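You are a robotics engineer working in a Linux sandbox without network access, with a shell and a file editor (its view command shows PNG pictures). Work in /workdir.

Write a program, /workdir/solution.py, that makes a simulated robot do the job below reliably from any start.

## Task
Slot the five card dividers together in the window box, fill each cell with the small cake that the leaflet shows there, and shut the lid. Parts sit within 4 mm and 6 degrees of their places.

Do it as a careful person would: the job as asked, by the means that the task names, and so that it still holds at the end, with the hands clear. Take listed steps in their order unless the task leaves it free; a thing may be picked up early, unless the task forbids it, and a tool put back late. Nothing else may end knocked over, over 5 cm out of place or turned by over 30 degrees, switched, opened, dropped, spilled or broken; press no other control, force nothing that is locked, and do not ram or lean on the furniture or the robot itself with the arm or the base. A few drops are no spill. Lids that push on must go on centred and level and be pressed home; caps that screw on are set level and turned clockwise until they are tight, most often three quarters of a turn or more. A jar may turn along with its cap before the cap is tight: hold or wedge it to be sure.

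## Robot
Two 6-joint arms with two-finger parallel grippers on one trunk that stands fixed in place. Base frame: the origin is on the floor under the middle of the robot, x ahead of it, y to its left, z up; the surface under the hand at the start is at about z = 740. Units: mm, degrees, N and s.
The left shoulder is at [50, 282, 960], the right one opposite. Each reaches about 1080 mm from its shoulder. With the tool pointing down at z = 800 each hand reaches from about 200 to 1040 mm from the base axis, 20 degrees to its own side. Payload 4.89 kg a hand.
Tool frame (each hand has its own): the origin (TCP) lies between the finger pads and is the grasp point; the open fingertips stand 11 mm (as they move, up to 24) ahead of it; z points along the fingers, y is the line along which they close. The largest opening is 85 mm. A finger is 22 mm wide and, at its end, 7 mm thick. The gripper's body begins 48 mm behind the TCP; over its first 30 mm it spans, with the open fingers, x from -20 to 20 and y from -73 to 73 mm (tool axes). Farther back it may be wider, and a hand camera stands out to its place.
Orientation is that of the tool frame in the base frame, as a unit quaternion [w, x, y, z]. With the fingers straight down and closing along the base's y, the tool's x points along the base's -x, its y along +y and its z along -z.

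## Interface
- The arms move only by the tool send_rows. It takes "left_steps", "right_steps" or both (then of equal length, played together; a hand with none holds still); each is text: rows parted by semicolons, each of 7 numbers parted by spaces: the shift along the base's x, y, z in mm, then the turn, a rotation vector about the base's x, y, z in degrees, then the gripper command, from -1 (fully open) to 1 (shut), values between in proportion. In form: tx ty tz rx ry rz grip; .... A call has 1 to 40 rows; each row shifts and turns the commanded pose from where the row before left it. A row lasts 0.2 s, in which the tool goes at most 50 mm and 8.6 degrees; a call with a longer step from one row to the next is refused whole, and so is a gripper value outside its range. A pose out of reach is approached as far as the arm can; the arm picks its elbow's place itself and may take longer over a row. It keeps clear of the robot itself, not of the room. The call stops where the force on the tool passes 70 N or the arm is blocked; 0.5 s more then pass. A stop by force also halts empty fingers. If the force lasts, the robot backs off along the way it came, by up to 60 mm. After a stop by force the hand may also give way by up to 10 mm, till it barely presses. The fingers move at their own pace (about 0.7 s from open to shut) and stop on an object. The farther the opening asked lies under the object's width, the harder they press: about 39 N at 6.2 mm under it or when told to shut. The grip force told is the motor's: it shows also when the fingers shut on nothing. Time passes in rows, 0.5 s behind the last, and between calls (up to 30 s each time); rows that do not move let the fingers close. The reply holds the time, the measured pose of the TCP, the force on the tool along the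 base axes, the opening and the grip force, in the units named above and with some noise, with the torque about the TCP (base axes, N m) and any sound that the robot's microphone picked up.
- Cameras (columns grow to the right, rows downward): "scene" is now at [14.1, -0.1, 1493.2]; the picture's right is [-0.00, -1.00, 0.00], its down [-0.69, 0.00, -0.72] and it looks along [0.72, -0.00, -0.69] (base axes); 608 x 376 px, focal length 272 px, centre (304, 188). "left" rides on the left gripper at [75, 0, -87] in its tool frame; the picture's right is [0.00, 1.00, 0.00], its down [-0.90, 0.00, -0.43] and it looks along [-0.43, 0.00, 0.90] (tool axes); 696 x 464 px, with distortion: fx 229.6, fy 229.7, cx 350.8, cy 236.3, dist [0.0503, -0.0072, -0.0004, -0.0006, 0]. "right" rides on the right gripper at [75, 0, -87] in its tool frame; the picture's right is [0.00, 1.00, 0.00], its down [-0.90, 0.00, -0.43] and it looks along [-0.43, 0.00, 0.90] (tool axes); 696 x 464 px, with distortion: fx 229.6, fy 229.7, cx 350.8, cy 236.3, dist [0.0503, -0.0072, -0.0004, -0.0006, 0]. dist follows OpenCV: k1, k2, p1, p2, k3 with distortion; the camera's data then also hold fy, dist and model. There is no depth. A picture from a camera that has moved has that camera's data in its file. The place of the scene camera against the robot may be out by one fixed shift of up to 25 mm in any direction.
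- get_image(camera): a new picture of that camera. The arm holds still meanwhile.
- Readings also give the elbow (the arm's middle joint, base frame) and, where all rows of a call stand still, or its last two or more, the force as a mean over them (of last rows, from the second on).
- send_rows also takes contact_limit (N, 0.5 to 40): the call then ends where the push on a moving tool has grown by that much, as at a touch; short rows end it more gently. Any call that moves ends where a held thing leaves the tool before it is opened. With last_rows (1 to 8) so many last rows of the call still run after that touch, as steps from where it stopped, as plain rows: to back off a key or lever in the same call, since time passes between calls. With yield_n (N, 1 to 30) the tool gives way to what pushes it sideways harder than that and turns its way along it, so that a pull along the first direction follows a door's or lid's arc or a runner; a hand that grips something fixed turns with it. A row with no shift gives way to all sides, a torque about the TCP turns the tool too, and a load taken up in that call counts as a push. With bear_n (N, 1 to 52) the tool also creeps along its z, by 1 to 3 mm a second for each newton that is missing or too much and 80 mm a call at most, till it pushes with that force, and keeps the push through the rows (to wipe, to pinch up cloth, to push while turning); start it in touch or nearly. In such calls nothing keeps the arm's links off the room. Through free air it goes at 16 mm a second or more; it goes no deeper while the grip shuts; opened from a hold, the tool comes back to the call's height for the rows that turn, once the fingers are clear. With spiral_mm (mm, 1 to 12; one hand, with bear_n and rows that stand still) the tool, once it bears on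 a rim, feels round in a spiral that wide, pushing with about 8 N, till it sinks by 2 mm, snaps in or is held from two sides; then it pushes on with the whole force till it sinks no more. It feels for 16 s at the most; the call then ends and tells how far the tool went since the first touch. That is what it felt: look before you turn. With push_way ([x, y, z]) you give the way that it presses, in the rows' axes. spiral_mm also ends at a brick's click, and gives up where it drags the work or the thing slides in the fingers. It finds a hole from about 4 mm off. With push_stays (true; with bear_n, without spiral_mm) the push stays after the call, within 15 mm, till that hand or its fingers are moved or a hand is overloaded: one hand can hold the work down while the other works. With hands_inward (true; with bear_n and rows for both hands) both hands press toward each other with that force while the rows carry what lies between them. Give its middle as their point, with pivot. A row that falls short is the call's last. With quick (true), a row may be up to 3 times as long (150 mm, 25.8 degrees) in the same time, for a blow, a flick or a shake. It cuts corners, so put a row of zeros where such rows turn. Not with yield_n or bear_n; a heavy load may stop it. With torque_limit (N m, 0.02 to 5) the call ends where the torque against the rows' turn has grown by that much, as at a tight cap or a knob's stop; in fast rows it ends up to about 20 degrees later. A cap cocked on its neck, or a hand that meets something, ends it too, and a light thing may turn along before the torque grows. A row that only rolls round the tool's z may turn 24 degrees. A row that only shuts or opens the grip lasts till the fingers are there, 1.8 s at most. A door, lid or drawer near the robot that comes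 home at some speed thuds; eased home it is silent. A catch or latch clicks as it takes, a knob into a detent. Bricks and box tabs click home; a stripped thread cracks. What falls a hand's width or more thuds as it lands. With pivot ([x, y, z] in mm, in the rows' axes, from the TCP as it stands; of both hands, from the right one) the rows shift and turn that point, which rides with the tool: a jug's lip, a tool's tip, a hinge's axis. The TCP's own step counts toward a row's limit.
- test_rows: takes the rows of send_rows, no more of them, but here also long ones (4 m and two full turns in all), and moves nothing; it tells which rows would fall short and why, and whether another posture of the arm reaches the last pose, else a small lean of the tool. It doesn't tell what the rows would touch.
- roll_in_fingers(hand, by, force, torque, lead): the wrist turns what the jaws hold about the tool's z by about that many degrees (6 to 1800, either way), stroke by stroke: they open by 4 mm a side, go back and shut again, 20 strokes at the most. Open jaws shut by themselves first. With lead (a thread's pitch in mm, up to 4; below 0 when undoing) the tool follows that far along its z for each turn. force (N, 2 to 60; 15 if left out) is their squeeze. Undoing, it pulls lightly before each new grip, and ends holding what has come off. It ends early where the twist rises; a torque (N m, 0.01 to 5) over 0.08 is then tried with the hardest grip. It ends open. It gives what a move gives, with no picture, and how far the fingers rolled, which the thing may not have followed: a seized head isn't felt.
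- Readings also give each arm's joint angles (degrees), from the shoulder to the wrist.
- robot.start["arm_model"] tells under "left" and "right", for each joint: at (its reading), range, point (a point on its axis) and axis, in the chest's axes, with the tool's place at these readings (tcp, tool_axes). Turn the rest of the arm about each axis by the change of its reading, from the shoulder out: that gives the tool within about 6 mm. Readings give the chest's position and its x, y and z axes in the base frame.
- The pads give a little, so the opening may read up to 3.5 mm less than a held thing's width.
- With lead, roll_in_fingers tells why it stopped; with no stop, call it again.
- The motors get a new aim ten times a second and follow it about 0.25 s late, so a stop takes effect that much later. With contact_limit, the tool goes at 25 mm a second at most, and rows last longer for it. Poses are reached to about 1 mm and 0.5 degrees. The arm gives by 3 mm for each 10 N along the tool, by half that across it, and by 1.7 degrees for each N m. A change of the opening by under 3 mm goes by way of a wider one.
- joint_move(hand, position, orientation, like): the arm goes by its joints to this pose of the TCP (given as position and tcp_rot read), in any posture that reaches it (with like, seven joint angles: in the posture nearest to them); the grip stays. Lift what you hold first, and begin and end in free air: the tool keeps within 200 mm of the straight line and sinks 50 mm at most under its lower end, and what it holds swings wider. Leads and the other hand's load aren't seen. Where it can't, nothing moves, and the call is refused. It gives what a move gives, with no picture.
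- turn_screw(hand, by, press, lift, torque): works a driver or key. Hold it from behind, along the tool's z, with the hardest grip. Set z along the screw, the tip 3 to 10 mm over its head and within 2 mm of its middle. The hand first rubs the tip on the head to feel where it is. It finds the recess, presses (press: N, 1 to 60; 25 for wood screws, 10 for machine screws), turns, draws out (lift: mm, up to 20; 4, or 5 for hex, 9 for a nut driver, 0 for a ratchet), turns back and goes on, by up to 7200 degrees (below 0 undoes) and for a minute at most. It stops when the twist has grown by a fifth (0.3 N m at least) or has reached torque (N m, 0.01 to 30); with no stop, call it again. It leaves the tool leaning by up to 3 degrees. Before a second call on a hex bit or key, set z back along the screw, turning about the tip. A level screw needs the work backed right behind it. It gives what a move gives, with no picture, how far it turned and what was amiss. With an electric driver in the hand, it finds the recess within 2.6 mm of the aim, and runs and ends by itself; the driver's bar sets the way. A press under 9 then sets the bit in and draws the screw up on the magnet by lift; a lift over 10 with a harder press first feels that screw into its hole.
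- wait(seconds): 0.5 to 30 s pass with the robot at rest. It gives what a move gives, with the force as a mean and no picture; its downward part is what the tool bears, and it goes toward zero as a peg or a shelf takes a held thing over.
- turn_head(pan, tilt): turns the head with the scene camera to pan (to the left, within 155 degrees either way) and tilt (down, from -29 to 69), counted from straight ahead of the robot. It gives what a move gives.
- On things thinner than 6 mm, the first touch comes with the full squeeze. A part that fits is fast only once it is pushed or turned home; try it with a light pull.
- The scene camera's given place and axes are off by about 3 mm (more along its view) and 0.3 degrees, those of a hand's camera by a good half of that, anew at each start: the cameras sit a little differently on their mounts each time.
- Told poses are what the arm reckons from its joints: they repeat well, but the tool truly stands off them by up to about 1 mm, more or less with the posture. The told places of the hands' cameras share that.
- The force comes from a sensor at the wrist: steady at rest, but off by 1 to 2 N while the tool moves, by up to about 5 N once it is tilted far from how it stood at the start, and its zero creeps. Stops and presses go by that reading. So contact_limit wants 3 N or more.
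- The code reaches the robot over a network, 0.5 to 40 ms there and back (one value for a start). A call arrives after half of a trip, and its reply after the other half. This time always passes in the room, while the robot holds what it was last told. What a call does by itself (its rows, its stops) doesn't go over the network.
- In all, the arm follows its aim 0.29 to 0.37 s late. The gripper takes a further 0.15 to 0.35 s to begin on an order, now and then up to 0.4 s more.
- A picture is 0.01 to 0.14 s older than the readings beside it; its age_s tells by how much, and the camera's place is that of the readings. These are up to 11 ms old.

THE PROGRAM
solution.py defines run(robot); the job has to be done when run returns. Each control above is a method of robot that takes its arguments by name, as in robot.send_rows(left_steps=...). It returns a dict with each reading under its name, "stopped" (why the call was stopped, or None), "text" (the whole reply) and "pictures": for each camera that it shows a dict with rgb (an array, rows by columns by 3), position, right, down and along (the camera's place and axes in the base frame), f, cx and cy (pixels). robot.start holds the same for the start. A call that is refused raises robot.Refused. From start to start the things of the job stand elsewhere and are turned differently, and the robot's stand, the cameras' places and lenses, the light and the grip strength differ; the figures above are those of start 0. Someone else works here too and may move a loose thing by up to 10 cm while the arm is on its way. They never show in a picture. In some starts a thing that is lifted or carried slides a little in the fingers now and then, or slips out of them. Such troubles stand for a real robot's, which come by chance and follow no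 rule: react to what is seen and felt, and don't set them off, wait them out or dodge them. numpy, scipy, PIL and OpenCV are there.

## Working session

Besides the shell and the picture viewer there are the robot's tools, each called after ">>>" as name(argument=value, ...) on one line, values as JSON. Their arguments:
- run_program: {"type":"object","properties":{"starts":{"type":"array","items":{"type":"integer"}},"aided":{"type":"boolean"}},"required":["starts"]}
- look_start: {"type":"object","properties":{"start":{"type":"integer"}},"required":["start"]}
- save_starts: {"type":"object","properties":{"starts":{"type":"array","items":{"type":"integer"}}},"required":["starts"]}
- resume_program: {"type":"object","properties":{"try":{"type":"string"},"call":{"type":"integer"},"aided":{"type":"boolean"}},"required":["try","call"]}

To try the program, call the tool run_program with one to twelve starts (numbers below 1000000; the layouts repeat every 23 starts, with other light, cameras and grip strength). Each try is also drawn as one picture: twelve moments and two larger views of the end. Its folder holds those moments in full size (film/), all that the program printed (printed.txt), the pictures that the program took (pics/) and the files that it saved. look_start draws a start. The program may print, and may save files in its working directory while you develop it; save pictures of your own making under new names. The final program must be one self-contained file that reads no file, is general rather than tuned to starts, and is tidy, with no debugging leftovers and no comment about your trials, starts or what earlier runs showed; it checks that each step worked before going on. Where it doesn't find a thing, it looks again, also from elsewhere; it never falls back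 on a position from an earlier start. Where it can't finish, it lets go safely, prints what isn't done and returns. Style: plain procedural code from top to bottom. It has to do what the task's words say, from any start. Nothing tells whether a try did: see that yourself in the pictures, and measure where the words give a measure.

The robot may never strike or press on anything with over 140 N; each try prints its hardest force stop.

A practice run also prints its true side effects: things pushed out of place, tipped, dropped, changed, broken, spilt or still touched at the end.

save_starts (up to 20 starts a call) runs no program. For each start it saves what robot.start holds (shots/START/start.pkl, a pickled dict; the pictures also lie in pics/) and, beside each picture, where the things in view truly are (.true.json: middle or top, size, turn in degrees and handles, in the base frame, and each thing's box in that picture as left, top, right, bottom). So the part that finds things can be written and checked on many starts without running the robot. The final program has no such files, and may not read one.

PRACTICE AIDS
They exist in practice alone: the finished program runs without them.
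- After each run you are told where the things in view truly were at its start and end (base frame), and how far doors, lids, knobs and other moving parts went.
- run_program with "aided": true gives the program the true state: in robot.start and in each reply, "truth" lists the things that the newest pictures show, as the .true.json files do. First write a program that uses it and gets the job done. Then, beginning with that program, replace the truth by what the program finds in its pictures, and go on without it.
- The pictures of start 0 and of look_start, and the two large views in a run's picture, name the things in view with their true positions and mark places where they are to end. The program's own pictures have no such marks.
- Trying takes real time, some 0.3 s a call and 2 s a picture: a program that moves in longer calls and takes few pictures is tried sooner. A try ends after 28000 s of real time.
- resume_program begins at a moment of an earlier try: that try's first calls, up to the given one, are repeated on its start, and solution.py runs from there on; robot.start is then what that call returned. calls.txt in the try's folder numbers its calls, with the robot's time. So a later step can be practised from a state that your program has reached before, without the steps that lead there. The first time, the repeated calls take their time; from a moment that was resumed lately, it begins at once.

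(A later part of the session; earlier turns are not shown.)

```bash
cd /workdir && cat dev/p0_head.py dev/p1_geom.py dev/p2_clear.py dev/p3_move.py
```

```text
"""Packs a window box: slots in five card dividers, sets ten small cakes as the leaflet shows, shuts the lid.

Lengths are in mm, angles in degrees, all in the robot's base frame unless said otherwise.
A tool pose is (x, y, z, yaw, pitch): the fingers always close along a level line, yaw turns the tool about the
vertical, and pitch leans it about the closing line (0 is straight down, positive points it away from its camera).
The box frame has x along the box, y toward the hinge and z up from the table's base frame zero.
"""
import cv2
import numpy as np
from scipy import ndimage, optimize
from scipy.spatial.transform import Rotation

TABLE_Z = 740.0
BOARD_Z = TABLE_Z + 12.0
FLOOR_Z = BOARD_Z + 2.5
RIM_Z = BOARD_Z + 46.0
BOX_X, BOX_Y, WALL = 152.5, 63.5, 2.5
LID_LENGTH, LID_SKIRT, LID_OPEN = 131.0, 19.0, 127.0
LONG_CARD, SHORT_CARD, CARD_HEIGHT, CARD_THICK = 298.0, 120.0, 28.0, 3.0
SLOTS = (-90.0, -30.0, 30.0, 90.0)
CAKE_HEIGHT, CAKE_RADIUS = 38.0, 21.5
KINDS = ("steamed", "sesame", "coconut", "chocolate", "yam")
SIDE = {"left": 1.0, "right": -1.0}
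OTHER = {"left": "right", "right": "left"}

state = {}


class Trouble(Exception):
    """A step did not work."""


# ---------------------------------------------------------------- geometry

def turn_z(angle):
    c, s = np.cos(np.radians(angle)), np.sin(np.radians(angle))
    return np.array([[c, -s, 0.0], [s, c, 0.0], [0.0, 0.0, 1.0]])


def heading(angle):
    return turn_z(angle)[:, 0]


def wrap(angle):
    return (angle + 180.0) % 360.0 - 180.0


def to_world(frame, points):
    """Points of a level frame (x, y, yaw) in the base frame."""
    return np.asarray(points, float) @ turn_z(frame[2]).T + [frame[0], frame[1], 0.0]


def to_frame(frame, points):
    return (np.asarray(points, float) - [frame[0], frame[1], 0.0]) @ turn_z(frame[2])


def into_frames(frames, points):
    """The x and y of points (columns) in each of many level frames (rows)."""
    offset = np.asarray(points, float)[None, :, :2] - frames[:, None, :2]
    c, s = np.cos(np.radians(frames[:, 2:])), np.sin(np.radians(frames[:, 2:]))
    return np.stack([c * offset[..., 0] + s * offset[..., 1], c * offset[..., 1] - s * offset[..., 0]], -1)


def out_of_frames(frames, points):
    """The base frame's x and y of points (columns) that are given in each of many level frames (rows)."""
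    x, y = np.asarray(points, float).T[:2]
    c, s = np.cos(np.radians(frames[:, 2:])), np.sin(np.radians(frames[:, 2:]))
    return np.stack([frames[:, :1] + c * x - s * y, frames[:, 1:2] + s * x + c * y], -1)


def outside(points, low, high):
    """How far level points lie outside a rectangle; negative inside it."""
    beyond = np.maximum(np.subtract(low, points), np.subtract(points, high))
    return np.linalg.norm(np.maximum(beyond, 0.0), axis=-1) + np.minimum(beyond.max(-1), 0.0)


def combinations(*choices):
    """Every way to take one of each, as rows."""
    return np.stack(np.meshgrid(*choices, indexing="ij"), -1).reshape(-1, len(choices)).astype(float)


def tool_axes(poses):
    """Rotation matrices, whose columns are the tool's axes, of one tool pose or of many."""
    yaw, pitch = np.radians(np.asarray(poses)[..., 3]), np.radians(np.asarray(poses)[..., 4])
    cy, sy, cp, sp = np.cos(yaw), np.sin(yaw), np.cos(pitch), np.sin(pitch)
    x = np.stack([-cy * cp, -sy * cp, -sp], -1)
    y = np.stack([-sy, cy, 0.0 * cy], -1)
    z = np.stack([cy * sp, sy * sp, -cp], -1)
    return np.stack([x, y, z], -1)


def raised(pose, height):
    return np.asarray(pose, float) + [0.0, 0.0, height, 0.0, 0.0]


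def backed(pose, distance):
    """The pose drawn back along the fingers."""
    pose = np.array(pose, float)
    pose[..., :3] -= tool_axes(pose)[..., 2] * distance
    return pose


def between(waypoints, step=12.0, turn=5.0):
    """Poses along straight lines through the waypoints, the first one included."""
    poses = [np.array(waypoints[:1], float)]
    for a, b in zip(waypoints[:-1], waypoints[1:]):
        change = np.asarray(b, float) - a
        count = int(max(1, np.ceil(np.linalg.norm(change[:3]) / step), np.ceil(np.linalg.norm(change[3:]) / turn)))
        poses.append(a + change * np.linspace(0, 1, count + 1)[1:, None])
    return np.vstack(poses)


# ---------------------------------------------------------------- the arms' reach

SHOULDER_X, SHOULDER_Y, SHOULDER_Z = 60.0, 420.0, 960.0
UPPER_ARM, FOREARM, WRIST_ASIDE, WRIST_LINK, WRIST_TO_TCP = 425.0, 392.0, 134.0, 100.0, 242.0


def arm_shape(hand, poses):
    """How the arm stands at tool poses: spare reach, wrist roll, nearness to a straight wrist, joint places."""
    poses = np.atleast_2d(poses)
    axes = tool_axes(poses)
    shoulder = np.array([SHOULDER_X, SIDE[hand] * SHOULDER_Y, SHOULDER_Z])
    wrist = poses[:, :3] - WRIST_TO_TCP * axes[:, :, 2]
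    away = wrist - shoulder
    radius = np.maximum(np.hypot(away[:, 0], away[:, 1]), WRIST_ASIDE + 1.0)
    swing = np.arctan2(away[:, 1], away[:, 0]) + SIDE[hand] * np.arcsin(WRIST_ASIDE / radius)
    outward = np.stack([np.cos(swing), np.sin(swing), 0.0 * swing], -1)
    across = np.stack([-np.sin(swing), np.cos(swing), 0.0 * swing], -1)
    link = np.cross(axes[:, :, 2], across)
    bend = np.linalg.norm(link, axis=1)
    link /= np.maximum(bend, 1e-6)[:, None]
    inner = wrist - WRIST_LINK * link
    forearm_end = inner + SIDE[hand] * (WRIST_ASIDE - 7.0) * across
    out, up = ((inner - shoulder) * outward).sum(1), inner[:, 2] - SHOULDER_Z
    span = np.hypot(out, up)
    cosine = np.clip((UPPER_ARM ** 2 + span ** 2 - FOREARM ** 2) / (2 * UPPER_ARM * span), -1, 1)
    rise = np.arctan2(up, out) + np.arccos(cosine)
    elbow = shoulder + UPPER_ARM * (np.cos(rise)[:, None] * outward + np.sin(rise)[:, None] * [0, 0, 1.0])
    roll = np.degrees(np.arctan2((axes[:, :, 1] * -link).sum(1), -(axes[:, :, 0] * link).sum(1)))
    roll += 360.0 * np.round((poses[:, 3] - np.degrees(swing) - roll) / 360.0)
    return {"spare": UPPER_ARM + FOREARM - span, "span": span, "roll": roll, "bend": bend, "link_up": link[:, 2],
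            "link_out": (link * outward).sum(1), "wrist": wrist, "inner": inner, "forearm_end": forearm_end,
            "elbow": elbow}


def reachable(hand, poses, spare=6.0):
    shape = arm_shape(hand, poses)
    return ((shape["spare"] > spare) & (shape["span"] > 260.0) & (abs(shape["roll"]) < 166.0)
            & (shape["bend"] > 0.45) & (shape["link_out"] > -0.2))


# ---------------------------------------------------------------- clearance

def tip_lead(width):
    """How far the fingertips stand ahead of the TCP at this opening."""
    return np.sqrt(57.0 ** 2 - (width / 2 - 6.0) ** 2) - 33.0


def hand_balls(width):
    """The hand as balls (x, y, z, radius) in the tool frame."""
    tip, half, balls = tip_lead(width), width / 2, []
    for side in (-1, 1):
        for x in (-7.7, 0.0, 7.7):
            balls += [(x, side * (half + 3.2), tip - back, 3.5) for back in (3.2, 10, 18, 26, 34)]
        for x in (-2.5, 2.5):
            balls += [(x, side * (half + 6), tip - back, 6) for back in (11, 20, 29, 37)]
        for x in (-6.0, 6.0):
            balls += [(x, side * (half + 18), tip - 54, 14), (x, side * (0.5 * half + 36), tip / 2 - 64, 15)]
        balls += [(0, side * 52, -80, 21), (0, side * 22, -69, 21)]
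    balls += [(0, 0, z, 42) for z in (-110, -145, -180)] + [(-42, 0, -105, 24), (48, 0, -115, 22)]
    balls += [(88, y, z, 24) for y in (-10, 10) for z in (-82, -116)]
    return np.array(balls, float)


def block(frame, middle, half, lean=0.0):
    """An obstacle: a cuboid given in a level frame and leaned about that frame's x."""
    axes = turn_z(frame[2]) @ Rotation.from_euler("x", -lean, degrees=True).as_matrix()
    return to_world(frame, middle), axes, np.array(half, float)


def lid_point(x, along, above, angle):
    """A point of the lid in the box frame: so far from the hinge along the lid and so far outside its top."""
    c, s = np.cos(np.radians(angle)), np.sin(np.radians(angle))
    x, along, above = np.broadcast_arrays(x, along, above)
    return np.stack([x, BOX_Y - along * c + above * s, RIM_Z + 1.0 + along * s + above * c], -1)


def lid_blocks(box, angle):
    middle, side = LID_LENGTH / 2, LID_SKIRT / 2
    return [block(box, lid_point(0, middle, 0, angle), (BOX_X + 4, middle, 2), angle),
            block(box, lid_point(0, LID_LENGTH - 1, 1 - side, angle), (BOX_X + 4, 2, side + 1), angle),
            block(box, lid_point(BOX_X + 2, middle, 1 - side, angle), (2, middle, side + 1), angle),
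            block(box, lid_point(-BOX_X - 2, middle, 1 - side, angle), (2, middle, side + 1), angle)]


def wall_blocks(box):
    return [block(box, middle, half) for side in (-1, 1) for middle, half in (
        ((0, side * (BOX_Y - WALL / 2), RIM_Z - 23), (BOX_X, WALL / 2, 23)),
        ((side * (BOX_X - WALL / 2), 0, RIM_Z - 23), (WALL / 2, BOX_Y, 23)))]


def obstacles(skip=(), box=None):
    """All that is known to stand on the table, but for the things in skip ("box", "lid", "table" or records)."""
    def kept(thing):
        return not any(thing is other or (isinstance(thing, str) and thing == other) for other in skip)

    level = (0.0, 0.0, 0.0)
    blocks = [block(level, (1450, 0, 900), (300, 900, 400)), block(level, (800, 760, 1000), (600, 130, 600))]
    box = state.get("box") if box is None else box
    if kept("table"):
        blocks.append(block(level, (1100, 0, TABLE_Z - 50), (560, 900, 50)))
        if "board" in state:
            blocks.append(block(state["board"], (0, 0, TABLE_Z), (*state["board_half"], BOARD_Z - TABLE_Z)))
    if box is not None and kept("box"):
        blocks.append(block(box, (0, 0, RIM_Z - 23), (BOX_X, BOX_Y, 23)))
    if box is not None and kept("lid"):
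        blocks += lid_blocks(box, state["lid"])
    for card in state.get("cards", ()):
        if kept(card) and card["where"] == "rack":
            blocks.append(block(card["frame"], (0, 0, BOARD_Z + 14), (card["length"] / 2, 3, 14)))
        if kept("table") and card["where"] != "rack":
            blocks.append(block(card["frame"], (0, 0, BOARD_Z + 5), (card["length"] / 2, 8, 5)))
    for cake in state.get("cakes", ()):
        if kept(cake) and cake["where"] == "table":
            for yaw in (0.0, 45.0):
                blocks.append(block((*cake["middle"][:2], yaw), (0, 0, cake["middle"][2]), (19, 19, 21)))
    return blocks


def gaps(points, radii, blocks):
    """Least distance from balls (rows: poses, columns: balls) to the obstacles, for each row."""
    least = np.full(points.shape[0], 1e3)
    low, high = points.min((0, 1)) - 110.0, points.max((0, 1)) + 110.0
    for middle, axes, half in blocks:
        extent = abs(axes) @ half
        if np.any(middle + extent < low) or np.any(middle - extent > high):
            continue
        beyond = abs((points - middle) @ axes) - half
        distance = np.linalg.norm(np.maximum(beyond, 0), axis=-1) + np.minimum(beyond.max(-1), 0)
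        least = np.minimum(least, (distance - radii).min(1))
    return least


def clearance(hand, poses, width, blocks, load=None):
    """Room between the obstacles and the hand, its load (balls in the tool frame) and the wrist, at each pose."""
    poses = np.atleast_2d(poses)
    balls = hand_balls(width) if load is None else np.vstack([hand_balls(width), load])
    points = poses[:, None, :3] + balls[:, :3] @ tool_axes(poses).transpose(0, 2, 1)
    shape = arm_shape(hand, poses)
    wrist, inner, end, elbow = (shape[name] for name in ("wrist", "inner", "forearm_end", "elbow"))
    arm = np.stack([wrist, 1.25 * wrist - 0.25 * inner, inner, (inner + end) / 2, end, 0.7 * end + 0.3 * elbow], 1)
    return gaps(np.concatenate([points, arm], 1), np.append(balls[:, 3], [62, 50, 66, 50, 62, 50]), blocks)


def room_along(hand, paths, widths, blocks):
    """The least clearance along each path (rows: paths, columns: poses); -1000 where the arm does not reach."""
    paths = np.asarray(paths, float)
    room = np.full(len(paths), -1e3)
    rows = np.flatnonzero(reachable(hand, paths.reshape(-1, 5), 8.0).reshape(paths.shape[:2]).all(1))
    room[rows] = 1e3
    for column, width in enumerate(np.broadcast_to(widths, paths.shape[1])):
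        rows = rows[room[rows] > 0.0]
        if len(rows):
            room[rows] = np.minimum(room[rows], clearance(hand, paths[rows, column], width, blocks))
    return room


# ---------------------------------------------------------------- moving

def measured(hand):
    """The TCP's place and axes as last read."""
    reading = state["reading"]
    w, x, y, z = reading[hand + "_tcp_rot"]
    return np.array(reading[hand + "_position"], float), Rotation.from_quat([x, y, z, w]).as_matrix()


def take_measured_pose(hand):
    """After a stop the robot's commanded pose is where the tool stands."""
    place, axes = measured(hand)
    old_yaw = state["pose"][hand][3]
    yaw = old_yaw + wrap(np.degrees(np.arctan2(-axes[0, 1], axes[1, 1])) - old_yaw)
    pitch = np.degrees(np.arctan2(axes[:, 2] @ heading(yaw), -axes[2, 2]))
    state["aim"][hand] = (place, axes)
    state["pose"][hand] = np.array([*place, yaw, pitch])


def begin(robot):
    state.clear()
    state.update(robot=robot, reading=robot.start, aim={}, pose={}, width={}, load={}, mount={}, white={}, lid=LID_OPEN)
    for hand in SIDE:
        state["pose"][hand] = np.zeros(5)
        state["width"][hand] = 85.0
        state["load"][hand] = None
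        state["mount"][hand] = np.zeros(3)
        take_measured_pose(hand)


def play(hand, poses, **options):
    """One row for each pose. Returns why the robot stopped short, or None."""
    command = float(np.clip(1.0 - state["width"][hand] / 42.5, -1.0, 1.0))
    for first in range(0, len(poses), 40):
        rows = []
        place, axes = state["aim"][hand]
        for pose in poses[first:first + 40]:
            turn = Rotation.from_matrix(tool_axes(pose) @ axes.T).as_rotvec(degrees=True)
            rows.append(" ".join("%.4f" % value for value in (*(pose[:3] - place), *turn, command)))
            place, axes = np.array(pose[:3]), tool_axes(pose)
        state["reading"] = state["robot"].send_rows(**{hand + "_steps": "; ".join(rows)}, **options)
        state["aim"][hand], state["pose"][hand] = (place, axes), np.array(pose, float)
        if state["reading"]["stopped"]:
            take_measured_pose(hand)
            return state["reading"]["stopped"]
    return None


def grip_force(hand):
    return state["reading"][hand + "_grip_force"]


def opening(hand):
    return state["reading"][hand + "_gripper_width"]


def push_on(hand):
    return np.array(state["reading"][hand + "_contact_force"], float)


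def glide(hand, waypoints, step=40.0, turn=7.5):
    """Goes through the waypoints on straight lines; a stop on the way is trouble."""
    poses = between([state["pose"][hand], *waypoints], step, turn)[1:]
    stop = play(hand, poses)
    if stop:
        raise Trouble("the %s hand was stopped: %s" % (hand, stop))


def feel(hand, goal, limit, step=2.0):
    """Creeps to the goal or to a touch. Tells whether it touched."""
    return play(hand, between([state["pose"][hand], goal], step, 1.0)[1:], contact_limit=limit) is not None


def set_opening(hand, width):
    """Moves the fingers and waits till they rest."""
    state["width"][hand] = width
    for _ in range(4):
        stop = play(hand, [state["pose"][hand]])
        if not stop and (abs(opening(hand) - width) < 1.6 or grip_force(hand) > 1.0):
            break


def within_reach(hand, pose, spare=15.0):
    """The pose, drawn toward the shoulder as far as the arm needs."""
    pose = np.array(pose, float)
    inward = np.array([SHOULDER_X, SIDE[hand] * SHOULDER_Y]) - pose[:2]
    for _ in range(4):
        pose[:2] += inward / np.linalg.norm(inward) * max(0.0, spare - arm_shape(hand, pose)["spare"][0]) * 1.15
    return pose


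def plan_route(hand, start, goal, width, blocks, load=None):
    """Waypoints from start to goal through free air, as low as is safe; None if there are none."""
    ends = clearance(hand, [start, goal], width, blocks, load)
    routes = [[goal]]
    for height in (830, 860, 890, 930, 970, 1010, 1060, 1120):
        for draw_back in (False, True):
            vias = []
            for pose in (start, goal):
                rise = max(0.0, height - pose[2])
                slant = max(0.5, np.cos(np.radians(pose[4])))
                vias.append(within_reach(hand, backed(pose, rise / slant) if draw_back else raised(pose, rise)))
            routes.append([*vias, goal])
            level = [within_reach(hand, [*via[:4], 0.0], 40.0) for via in vias]
            routes.append([vias[0], *level, vias[1], goal])
    best, most = None, -1e3
    for route in routes:
        poses = between([start, *route], 15.0, 6.0)
        if not reachable(hand, poses[1:], 3.0).all():
            continue
        way = np.append(0.0, np.cumsum(np.linalg.norm(np.diff(poses * [1, 1, 1, 2, 2], axis=0), axis=1)))
        room = clearance(hand, poses, width, blocks, load)
        spare = np.min(room - np.minimum(24.0, np.minimum(ends[0] + 0.2 * way, ends[1] + 0.2 * (way[-1] - way))))
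        if spare > -2.5:
            return route
        if spare > most and room.min() > min(5.0, ends.min() - 1.0):
            best, most = route, spare
    return best


def rest_pose(hand):
    return np.array([450.0, SIDE[hand] * 320.0, 1060.0, 0.0, 0.0])


def travel(hand, goal, width=None, skip=(), alone=True):
    """Goes to the goal round all known things, with the other hand out of the way."""
    other = OTHER[hand]
    if alone and np.linalg.norm(state["pose"][other] - rest_pose(other)) > 20.0:
        travel(other, rest_pose(other), alone=False)
    start, goal = state["pose"][hand], np.asarray(goal, float)
    widest = state["width"][hand] if width is None else max(width, state["width"][hand])
    route = plan_route(hand, start, goal, widest, obstacles(skip), state["load"][hand])
    if route is None:
        raise Trouble("the %s hand finds no way to %s" % (hand, np.round(goal)))
    if width is not None:
        state["width"][hand] = width
    poses, corner = [], start
    for via in route:
        if np.linalg.norm(via - corner) > 0.01:
            poses += [*between([corner, via], 40.0, 7.5)[1:], via]
        corner = via
    stop = play(hand, poses or [goal])
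    if stop:
        raise Trouble("the %s hand was stopped: %s" % (hand, stop))
    if np.linalg.norm(measured(hand)[0] - goal[:3]) > 1.8:
        play(hand, [goal] * 3)
    if np.linalg.norm(measured(hand)[0] - goal[:3]) > 4.0:
        take_measured_pose(hand)
        raise Trouble("the %s hand fell short of %s" % (hand, np.round(goal)))
```

```bash
cd /workdir && cat dev/p4_see.py dev/p5_find.py dev/p6_cakes.py
```

```text
# ---------------------------------------------------------------- pictures

def project(view, points):
    """Pixels (column, row) of points; what lies behind the camera or far outside its view goes to (-99, -99)."""
    local = (np.asarray(points, float) - view["place"]) @ view["axes"]
    depth = np.maximum(local[..., 2], 1e-3)
    x, y = local[..., 0] / depth, local[..., 1] / depth
    square = np.minimum(x * x + y * y, 4.0)
    k1, k2, p1, p2, k3 = view["dist"]
    gain = 1.0 + square * (k1 + square * (k2 + square * k3))
    bent = np.stack([x * gain + 2 * p1 * x * y + p2 * (square + 2 * x * x),
                     y * gain + 2 * p2 * x * y + p1 * (square + 2 * y * y)], -1)
    return np.where(square[..., None] < 4.0, bent * view["focal"] + view["centre"], -99.0)


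def sample(image, pixels):
    """The image's values between its pixels; zero outside it."""
    flat = np.asarray(pixels, np.float32).reshape(-1, 2)
    grid = np.resize(flat, (len(flat) // 1000 + 1, min(len(flat), 1000), 2))
    values = cv2.remap(image, grid, None, cv2.INTER_LINEAR)
    return values.reshape(-1, *image.shape[2:])[:len(flat)].reshape(*np.shape(pixels)[:-1], *image.shape[2:])


def rays(view, pixels):
    """Unit directions from the camera through these pixels."""
    (fx, fy), (cx, cy) = view["focal"], view["centre"]
    lens = np.array([[fx, 0, cx], [0, fy, cy], [0, 0, 1.0]])
    flat = cv2.undistortPoints(np.reshape(pixels, (-1, 1, 2)).astype(float), lens, view["dist"])[:, 0]
    directions = np.column_stack([flat, np.ones(len(flat))]) @ view["axes"].T
    return directions / np.linalg.norm(directions, axis=1, keepdims=True)


def outline(view, points):
    """A mask of the convex body with these corners."""
    mask = np.zeros(view["rgb"].shape[:2], np.uint8)
    pixels = project(view, points).reshape(-1, 2)
    pixels = pixels[pixels[:, 0] != -99.0]
    if len(pixels) > 2:
        cv2.fillConvexPoly(mask, cv2.convexHull(np.round(pixels).astype(np.int32)), 1)
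    return mask > 0


def make_view(hand, shot, tool, width):
    """A hand camera's picture with its geometry, and a mask of what the gripper leaves free."""
    place, axes = tool
    view = {"hand": hand, "rgb": np.asarray(shot["rgb"], np.float32), "tool": tool, "told": np.array(shot["position"]),
            "place": np.array(shot["position"]) + axes @ state["mount"][hand], "dist": np.array(shot["dist"], float),
            "axes": np.array([shot["right"], shot["down"], shot["along"]]).T,
            "focal": np.array([shot["f"], shot["fy"]]), "centre": np.array([shot["cx"], shot["cy"]]) - 0.5}
    tip, hidden = tip_lead(width), np.zeros(view["rgb"].shape[:2], bool)
    for side in (-1, 1):
        pad = combinations((-13, 13), side * np.array([width / 2 - 1, width / 2 + 10]), (tip + 1, tip - 40))
        link = combinations((-16, 16), side * np.array([width / 2, width / 2 + 20]), (tip - 30, tip - 45))
        root = combinations((-20, 20), side * np.array([10.0, 76.0]), (-58, -66))
        hidden |= outline(view, place + pad @ axes.T) | outline(view, place + np.vstack([link, root]) @ axes.T)
    hidden[378:] = True
    view["free"] = (~hidden).astype(np.float32)
    view["grey"] = cv2.GaussianBlur(view["rgb"].mean(2) / 170.0, (0, 0), 0.6)
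    return view


def edge(start, end, bright, spacing=2.0):
    """Pairs of points along a straight edge: on its bright side and on its dark side."""
    start, end = np.asarray(start, float), np.asarray(end, float)
    points = np.linspace(start, end, max(2, int(np.linalg.norm(end - start) / spacing)))
    return np.stack([points + bright, points - bright], 1)


def contrast(view, pairs, level=0.2):
    """For each pair of points, how much brighter the first is, levelling off toward 1; 0 where they are hidden."""
    pixels = project(view, pairs)
    grey = sample(view["grey"], pixels)
    step = grey[..., 0] - grey[..., 1]
    return step / (abs(step) + level) * (sample(view["free"], pixels).min(-1) > 0.99)


def climb(score, start, steps, rounds=2, precision=0.02):
    """The nearest peak of a function, found with a simplex whose first steps are given."""
    start, steps = np.asarray(start, float), np.asarray(steps, float)
    best = np.zeros(len(start))
    for size in 0.4 ** np.arange(rounds):
        simplex = best + size * np.vstack([np.zeros(len(start)), np.eye(len(start))])
        best = optimize.minimize(lambda x: -score(start + x * steps), best, method="Nelder-Mead",
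                                 options={"initial_simplex": simplex, "xatol": precision, "fatol": 1.0}).x
    return start + best * steps


def calibrate_camera(hand, views):
    """Finds where the camera truly sits, from the edges of the open finger pads, and what white looks like to it."""
    near, far, tip, root, pairs = 9.5, -10.5, 10.3, -24.9, []
    for side in (-1, 1):
        face, rubber, back = side * 42.5, side * 45.3, side * 50.5
        pairs += [edge((near, rubber, tip - 2), (near, rubber, root + 2), (0, side * 0.45, 0), 1.5),
                  edge((near, rubber + side, root), (near, back - side, root), (0, 0, 0.6), 0.4),
                  edge((near, back, tip - 22), (near, back, root + 2), (0, -side * 0.45, 0), 1.5),
                  edge((near, face + side, tip), (near, back - side, tip), (0, 0, 0.8), 0.4),
                  edge((near - 2, face, tip), (far + 3, face, tip), (0, -side * 0.5, 0), 1.5),
                  edge((far, face, tip - 4), (far, face, root + 4), (0, -side * 0.6, 0), 1.5)]
    view = dict(views[0], grey=np.max([view["grey"] for view in views], 0), free=np.ones_like(views[0]["free"]))
    place, axes = view["tool"]
    pads = place + np.vstack(pairs) @ axes.T

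    def score(shift):
        return contrast(dict(view, place=view["told"] + axes @ shift), pads).mean()

    shifts = combinations(np.arange(-5, 6), np.arange(-5, 6), np.arange(-6, 7, 2))
    state["mount"][hand] = climb(score, max(shifts, key=score), [0.7] * 3, 3)
    table, seen = combinations(np.arange(640, 1100, 10), np.arange(-500, 500, 10), [TABLE_Z]), []
    for view in views:
        view["place"] = view["told"] + view["tool"][1] @ state["mount"][hand]
        pixels = project(view, table)
        seen.append(sample(view["rgb"], pixels)[sample(view["free"], pixels) > 0.99])
    seen = np.vstack(seen)
    seen = seen[seen.sum(1) > np.percentile(seen.sum(1), 30)]
    blueness = seen[:, 2] / (seen[:, 0] + 1.0)
    state["white"][hand] = np.median(seen[abs(blueness / np.percentile(blueness, 75) - 1.0) < 0.2], 0)


def ramp(values, zero, one):
    return np.clip((values - zero) / (one - zero), 0.0, 1.0)


def colour(view, name):
    """For each pixel, how well it has the colour of a kind of cake, of the lid, the board, the cards or white."""
    if "tones" not in view:
        logs = np.log((cv2.GaussianBlur(view["rgb"], (0, 0), 0.6) + 6.0) / (state["white"][view["hand"]] + 6.0))
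        view["tones"] = np.float32([logs[..., 0] - logs[..., 1], logs[..., 2] - logs[..., 1], logs.mean(2)])
    if name not in view:
        red, blue, light = view["tones"]
        rules = {
            "steamed": ((red, 0.15, 0.3), (red - blue, 0.06, 0.16), (blue - 0.4 * light, 0.02, 0.14),
                        (blue, -0.08, 0.02), (light + 2.2 * red, -0.25, 0.0)),
            "sesame": ((-blue - 1.6 * red, 0.06, 0.15), (blue, -0.24, -0.38), (red, 0.07, 0.14)),
            "coconut": ((red, -0.04, -0.18), (blue, -0.12, -0.3)),
            "chocolate": ((light, -0.6, -0.85), (red, 0.1, 0.17), (blue + 0.9 * red, 0.03, 0.12),
                          (blue, 0.16, 0.08), (light + 2.2 * red, 0.0, -0.2)),
            "yam": ((blue, 0.12, 0.3), (blue - red, -0.08, 0.04), (red, 0.04, 0.12)),
            "lid": ((red, -0.02, -0.1), (blue, 0.03, 0.12), (light, -0.25, -0.45)),
            "board": ((blue, -0.15, -0.23), (red, 0.08, 0.15), (-blue - 1.6 * red, 0.15, 0.06)),
            "card": ((blue + 0.9 * red, 0.1, 0.03), (red, 0.1, 0.17), (light, -0.7, -0.95)),
            "white": ((abs(red), 0.14, 0.08), (abs(blue + 0.04), 0.18, 0.1), (light, -0.95, -0.7))}
        view[name] = np.min([ramp(*rule) for rule in rules[name]], 0) * view["free"]
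    return view[name]


def share(views, name, points):
    """How much of a colour the views show at these points, as a mean over those that see them."""
    total, count = 0.0, 0.3
    for view in views:
        pixels = project(view, points)
        total, count = total + sample(colour(view, name), pixels), count + sample(view["free"], pixels)
    return total / count


# ---------------------------------------------------------------- finding the board, the box and the cards

def raster(height, pitch):
    """Points of a level grid over the table."""
    x, y = np.meshgrid(np.arange(560.0, 1150.0, pitch), np.arange(-640.0, 640.0, pitch), indexing="ij")
    return np.stack([x, y, np.full_like(x, height)], -1)


def mean_grey(views, points):
    """The brightness at these points as a mean over the views that see them, the nearer ones counting more."""
    total, count = 0.0, 1e-6
    for view in views:
        pixels = project(view, points)
        weight = sample(view["free"], pixels) * (300.0 / np.linalg.norm(points - view["place"], axis=-1)) ** 3
        total, count = total + weight * sample(view["grey"], pixels), count + weight
    return np.float32(total / count)


def best_place(probes, yaws, pitch):
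    """The level frame in which the probes (a map over the raster, points of the frame) add up to the most."""
    margin, best = int(260 / pitch), (-1e9, None)
    padded = [np.pad(np.float32(values), margin) for values, _ in probes]
    rows, columns = probes[0][0].shape
    for yaw in yaws:
        total = np.zeros((rows, columns), np.float32)
        for values, (_, points) in zip(padded, probes):
            for row, column, _ in np.round(to_world((0, 0, yaw), points) / pitch).astype(int) + margin:
                total += values[row:row + rows, column:column + columns] / len(points)
        if total.max() > best[0]:
            best = (total.max(), np.array([*raster(0, pitch).reshape(-1, 3)[total.argmax(), :2], yaw]))
    return best[1]


def find_board(views):
    """The wooden board's frame and half sizes, or None."""
    points = raster(BOARD_Z, 3.0)
    labels, count = ndimage.label(ndimage.binary_opening(share(views, "board", points) > 0.55, iterations=2))
    outer = set(np.concatenate([labels[0], labels[-1], labels[:, 0], labels[:, -1]]))
    parts = [label for label in range(1, count + 1) if label not in outer and (labels == label).sum() > 150]
    if not parts:
        return None
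    middle, size, yaw = cv2.minAreaRect(np.float32(points[np.isin(labels, parts)][:, :2]))
    quarters = round(yaw / 90.0)
    return np.array([*middle, yaw - 90.0 * quarters]), np.array(size[::-1] if quarters % 2 else size) / 2 + 1.0


def rim_pairs():
    """Both edges of the bright top of each wall of the box."""
    pairs = []
    for side in (-1, 1):
        for depth, inward in ((0.0, -1.2), (WALL, 1.2)):
            x, y = side * (BOX_X - depth), side * (BOX_Y - depth)
            pairs += [edge((8 - BOX_X, y, RIM_Z), (BOX_X - 8, y, RIM_Z), (0, side * inward, 0), 6.0),
                      edge((x, 8 - BOX_Y, RIM_Z), (x, BOX_Y - 8, RIM_Z), (side * inward, 0, 0), 3.0)]
    return np.vstack(pairs)


def fit_frame(views, pairs, guess, spread, turn):
    """The level frame near the guess in which the edges show best, and how well they show (0 to 1)."""
    def scores(frames):
        points = np.array([to_world(frame, pairs) for frame in frames])
        return np.mean([contrast(view, points).mean(1) for view in views], 0)

    frame = np.array(guess, float)
    steps = np.arange(-spread, spread + 0.1, 1.0)
    turns = np.arange(-turn, turn + 0.01, 0.5)
    for _ in range(2):
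        across = [frame + [*(step * heading(frame[2] + 90)[:2]), change] for step in steps for change in turns]
        frame = across[np.argmax(scores(across))]
        along = [frame + step * heading(frame[2]) for step in steps]
        frame = along[np.argmax(scores(along))]
        steps, turns = np.arange(-2.0, 2.1, 1.0), np.array([-0.4, 0.0, 0.4])
    frame = climb(lambda frame: scores([frame])[0], frame, (0.7, 0.7, 0.25), 2, 0.05)
    seen = np.mean([sample(view["free"], project(view, to_world(frame, pairs[:, 0]))).mean() for view in views])
    return frame, scores([frame])[0] / max(seen, 0.3)


def facing(views, point, distance):
    """The views that show this point from no farther than that over the table."""
    return [view for view in views if np.hypot(*(view["place"][:2] - point[:2])) < distance
            and sample(view["free"], project(view, [point]))[0] > 0.5]


def find_box(views):
    """The box's frame, from its dark lid frame and then from its rim, or None."""
    lengthwise, probes = np.linspace(-145, 145, 15), []
    for bar in (lid_point(lengthwise, 6.0, 0.0, state["lid"]), lid_point(lengthwise, 126.0, -5.0, state["lid"])):
        probes.append((share(views, "lid", raster(bar[0, 2], 3.0)), bar))
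    for along in (40.0, 70.0, 100.0):
        ends = lid_point([-BOX_X, BOX_X], along, -4.0, state["lid"])
        probes.append((0.3 * share(views, "lid", raster(ends[0, 2], 3.0)), ends))
    probes.append((share(views, "white", raster(RIM_Z, 3.0)), combinations(np.linspace(-140, 140, 5), (-50, 0, 50), [0])))
    guess = best_place(probes, np.arange(-180.0, 180.0, 2.5), 3.0)
    near = facing(views, np.array([*guess[:2], RIM_Z]), 330.0)
    box, quality = fit_frame(near, rim_pairs(), guess, 12.0, 4.0) if near else (None, 0.0)
    return box if quality > 0.1 else None


def card_pairs(length, top, ends=True):
    """Both edges of an upright card's bright top, and the ends of its dark face."""
    pairs = []
    for side in (-1, 1):
        y = side * CARD_THICK / 2
        pairs.append(edge((3 - length / 2, y, top), (length / 2 - 3, y, top), (0, -side * 1.2, 0), length / 30))
        if ends:
            x = side * length / 2
            pairs.append(edge((x, 0, top - 2), (x, 0, top - 20), (side * 1.3, 0, 0), 1.0))
    return np.vstack(pairs)


def find_cards(views):
    """The five dividers in their rack, the long one first, or None."""
    top = BOARD_Z + CARD_HEIGHT
    places = [(0.0, 0.0, LONG_CARD)] + [(-75.0, -38.0 * count, SHORT_CARD) for count in range(1, 5)]
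    grey = mean_grey(views, raster(top, 1.5))
    ridges = np.clip((grey - cv2.GaussianBlur(grey, (0, 0), 2.0)) * 15.0, -0.6, 0.6)
    lines = np.vstack([combinations(np.arange(5 - length / 2, length / 2, 10) + x, [y], [0]) for x, y, length in places])
    faces = share(views, "card", raster(top - 8, 1.5))
    yaws = [state["board"][2] + quarter + change for quarter in (0, 90, 180, -90) for change in (-0.7, 0.0, 0.7)]
    rack, cards = best_place([(ridges + 0.5 * faces, lines)], yaws, 1.5), []
    near = facing(views, to_world(rack, (-75.0, -76.0, top)), 400.0)
    if not near:
        return None
    rack, quality = fit_frame(near, np.vstack([card_pairs(length, top) + [x, y, 0] for x, y, length in places]),
                              rack, 14.0, 1.0)
    for (x, y, length), slot in zip(places, (0.0, *SLOTS)):
        frame = np.array([*to_world(rack, (x, y, 0))[:2], rack[2]])
        cards.append({"frame": frame, "length": length, "slot": slot, "where": "rack"})
    return cards if quality > 0.05 else None


# ---------------------------------------------------------------- finding the cakes

CUP = ((0.0, 17.0, 0), (18.0, 22.2, 0))
SHAPES = {  # height over the base, radius, and whether the stretch below has the cake's own colour
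    "steamed": CUP + ((18, 20.5, 0), (27, 20.5, 1), (33, 18.5, 1), (36, 14, 1), (36.1, 5, 1), (37, 0, 0)),
    "sesame": CUP + ((18, 19.5, 0), (25, 18.6, 1), (31, 15.4, 1), (36, 10.5, 1), (37.5, 6, 1), (38, 0, 1)),
    "coconut": CUP + ((18, 20, 0), (22, 20, 1), (29, 17.5, 1), (32.5, 16, 1), (38, 12, 0)),
    "chocolate": CUP + ((18, 20, 0), (22, 20.5, 1), (30, 18.5, 1), (35, 14.5, 1), (37.5, 6, 1), (38, 0, 1)),
    "yam": CUP + ((18, 18.5, 0), (32, 20, 1), (35, 18, 1), (36.5, 8, 1), (38, 7, 0))}
RING = np.stack([np.cos(np.arange(24) * np.pi / 12), np.sin(np.arange(24) * np.pi / 12), np.zeros(24)], 1)
PATCH, PATCH_PITCH = 128, 0.6
UP = np.array([0.0, 0.0, 1.0])


def cross_axes(axis):
    """Rows: two unit vectors square to the axis, and the axis."""
    first = np.cross(axis, (1.0, 0.0, 0.0) if abs(axis[0]) < 0.8 else UP)
    first /= np.linalg.norm(first)
    return np.array([first, np.cross(axis, first), axis])


def leaned(lean):
    """The upward axis, tipped by the length of lean (degrees) toward its direction."""
    return Rotation.from_rotvec((-lean[1], lean[0], 0.0), degrees=True).apply(UP)


def tilt_of(cake):
    return float(np.degrees(np.arccos(np.clip(cake["axis"][2], -1.0, 1.0))))


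def screens(but):
    """The things that can hide a cake."""
    blocks = obstacles(("table", "box", "lid", but))[2:]
    blocks += [(middle, axes, half + 1.0) for middle, axes, half in wall_blocks(state["box"])]
    for card in state["cards"]:
        if card["where"] == "box":
            blocks.append(block(seat(card, state["box"]), (0, 0, FLOOR_Z + 14), (card["length"] / 2, 2.5, 15)))
    return blocks


def patch_of(view, kind, middle, blocks):
    """The view's surroundings of a cake, drawn square to the line of sight: where its colour is, and what counts."""
    distance = np.linalg.norm(middle - view["place"])
    axes = cross_axes((middle - view["place"]) / distance)
    steps = (np.arange(PATCH) - PATCH / 2) * PATCH_PITCH
    points = middle + steps[None, :, None] * axes[0] + steps[:, None, None] * axes[1]
    pixels = project(view, points)
    weight = sample(view["free"] * (1.0 - colour(view, "lid")), pixels)
    for centre, turn, half in blocks:
        if np.linalg.norm(np.maximum(abs((middle - centre) @ turn) - half, 0)) < 130.0:
            start, way = (view["place"] - centre) @ turn, (points - view["place"]) @ turn + 1e-6
            low, high = (-half - start) / way, (half - start) / way
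            enters, leaves = np.minimum(low, high).max(-1), np.maximum(low, high).min(-1)
            weight[(enters < leaves) & (enters < 1.0 - 5.0 / distance)] = 0.0
    weight *= (200.0 / max(distance, 130.0)) ** 2
    seen = weight * sample(colour(view, kind), pixels) * (steps[None, :] ** 2 + steps[:, None] ** 2 < 36.0 ** 2)
    return {"place": view["place"], "axes": axes, "scale": distance / PATCH_PITCH, "weight": weight, "seen": seen,
            "total": seen.sum()}


def overlap(patches, kind, middle, axis):
    """How well a cake that stands so covers its colour in the patches (0 to 1)."""
    shape = np.array(SHAPES[kind])
    heights = shape[:, 0] - CAKE_HEIGHT / 2
    rings = middle + heights[:, None, None] * axis + shape[:, 1, None, None] * (RING @ cross_axes(axis))
    both, either = 0.0, 150.0
    for patch in patches:
        local = (rings - patch["place"]) @ patch["axes"].T
        pixels = np.int32((local[..., :2] / local[..., 2:] * patch["scale"] + PATCH / 2) * 16)
        drawn = np.zeros((PATCH, PATCH), np.float32)
        level = (patch["place"] - middle) @ axis
        for index in np.argsort(-abs((heights[1:] + heights[:-1]) / 2 - level)):
            hull = cv2.convexHull(pixels[index:index + 2].reshape(-1, 2))
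            cv2.fillConvexPoly(drawn, hull, shape[index + 1, 2], cv2.LINE_8, 4)
        common = np.vdot(drawn, patch["seen"])
        both, either = both + common, either + np.vdot(drawn, patch["weight"]) + patch["total"] - common
    return both / either


def nearest_views(views, point, count):
    shown = facing(views, point, 450.0)
    return sorted(shown, key=lambda view: np.linalg.norm(view["place"] - point))[:count]


def fit_colour(views, cake, search):
    """The place and axis near the cake's that explain its colour best; with search, it may lie in any way."""
    blocks, kind = screens(cake), cake["kind"]
    patches = [patch_of(view, kind, cake["middle"], blocks) for view in views]

    def score(values):
        return overlap(patches, kind, values[:3], leaned(values[3:]))

    way = cake["axis"][:2] / max(np.linalg.norm(cake["axis"][:2]), 1e-6)
    starts = [np.array([*cake["middle"], *(tilt_of(cake) * way)])]
    best = climb(score, starts[0], (4, 4, 4, 12, 12), 2, 0.05)
    if search and (score(best) < 0.8 or np.linalg.norm(best[3:]) > 35.0):
        for tilt in (76.0, 137.0):
            for way in RING[::3, :2]:
                lean = tilt * way
                place = climb(lambda place: score(np.array([*place, TABLE_Z + 21, *lean])),
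                              cake["middle"][:2] - 9.0 * leaned(lean)[:2], (5, 5), 1, 0.3)
                starts.append(np.array([*place, TABLE_Z + 21, *lean]))
        starts = sorted(starts[1:], key=score)[-2:]
        best = max([best] + [climb(score, start, (3, 3, 3, 12, 12), 2, 0.05) for start in starts], key=score)
    return dict(cake, middle=best[:3], axis=leaned(best[3:]), quality=score(best))


def fit_cup(views, middle):
    """A cake that stands on its head, from the bright round bottom of its cup."""
    top = UP * CAKE_HEIGHT / 2
    pairs = np.stack([15.6 * RING, 18.4 * RING], 1) + top

    def steps(place):
        return np.mean([contrast(view, np.append(place, middle[2]) + pairs, 0.1) for view in views], 0)

    def score(place):
        return steps(place).mean()

    shifts = combinations(np.arange(-6, 7, 1.5), np.arange(-6, 7, 1.5), [0])[:, :2]
    middle = np.append(climb(score, max(middle[:2] + shifts, key=score), (1, 1), 1, 0.05), middle[2])
    white = share(views, "white", middle + top + 11.0 * RING).mean()
    return {"kind": None, "middle": middle, "axis": -UP, "where": "table",
            "quality": np.sort(steps(middle[:2]))[:16].mean() * white}


def ground(point):
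    """The height of the board or the table under a point."""
    return BOARD_Z if np.all(abs(to_frame(state["board"], point)[:2]) < state["board_half"]) else TABLE_Z


def peaks(values, points, least, apart):
    """The raster points at which the values peak, the highest first."""
    tops = np.argwhere((values == ndimage.maximum_filter(values, 9)) & (values > least))
    found = []
    for row, column in sorted(tops, key=lambda top: -values[tuple(top)]):
        if all(np.linalg.norm(points[row, column] - other) > apart for other in found):
            found.append(points[row, column])
    return found


def disc(radius, pitch, size):
    steps = np.arange(-size, size + 1) * pitch
    return np.float32(steps[:, None] ** 2 + steps[None, :] ** 2 <= radius ** 2)


def in_box(point, margin=0.0):
    return "box" in state and np.all(abs(to_frame(state["box"], point)[:2]) < (BOX_X + margin, BOX_Y + margin))


def on_table(views, point):
    """Whether the views show table or board round this point, and it is not in the box."""
    ring = np.append(point[:2], TABLE_Z + 6) + 40.0 * RING
    plain = share(views, "white", ring) + share(views, "board", ring) + share(views, "card", ring)
    return plain.mean() > 0.6 and not in_box(point, 8.0) and len(facing(views, point, 450.0)) > 0


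def apart_from(point, cakes):
    return all(np.linalg.norm(point[:2] - cake["middle"][:2]) > 33.0 for cake in cakes)


def find_cups(views, cakes):
    """Cakes that stand on their heads, away from the given ones."""
    inner, outer = disc(15.0, 1.5, 16) - disc(9.0, 1.5, 16), disc(23.0, 1.5, 16) - disc(19.0, 1.5, 16)
    quarter = np.pad(np.ones((17, 17), np.float32), (0, 16))
    kernel, cups = quarter * (inner / (inner * quarter).sum() - outer / (outer * quarter).sum()), []
    for base in (TABLE_Z, BOARD_Z):
        points = raster(base + CAKE_HEIGHT, 1.5)
        grey = mean_grey(views, points)
        rise = np.min([cv2.filter2D(grey, -1, np.rot90(kernel, count).copy()) for count in range(4)], 0)
        spots = [point for point in peaks(rise * (share(views, "white", points) > 0.7), points, 0.02, 20.0)
                 if ground(point) == base and apart_from(point, cakes) and on_table(views, point)]
        cups += [fit_cup(nearest_views(views, point, 4), point - UP * CAKE_HEIGHT / 2) for point in spots[:8]]
    return [cup for cup in cups if cup["quality"] > 0.27]


def find_cakes(views):
    """All cakes that these views show outside the box."""
    fits, points, kernel = [], raster(TABLE_Z + 32.0, 3.0), disc(18.0, 3.0, 6)
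    for kind in KINDS:
        cover = cv2.filter2D(share(views, kind, points), -1, kernel / kernel.sum())
        cover -= ndimage.grey_opening(cover, 21)
        for point in [point for point in peaks(cover, points, 0.07, 36.0) if on_table(views, point)][:4]:
            guess = {"kind": kind, "middle": np.append(point[:2], ground(point) + 19.0), "axis": UP, "where": "table"}
            fits.append(fit_colour(nearest_views(views, guess["middle"], 4), guess, True))
    fits = [cake for cake in fits if cake["quality"] > 0.52 and tilt_of(cake) < 158.0
            and TABLE_Z + 10 < cake["middle"][2] < BOARD_Z + 30 and on_table(views, cake["middle"])]
    cakes = []
    for cake in sorted(fits + find_cups(views, fits), key=lambda cake: -cake["quality"]):
        if apart_from(cake["middle"], cakes):
            cakes.append(cake)
    return cakes
```

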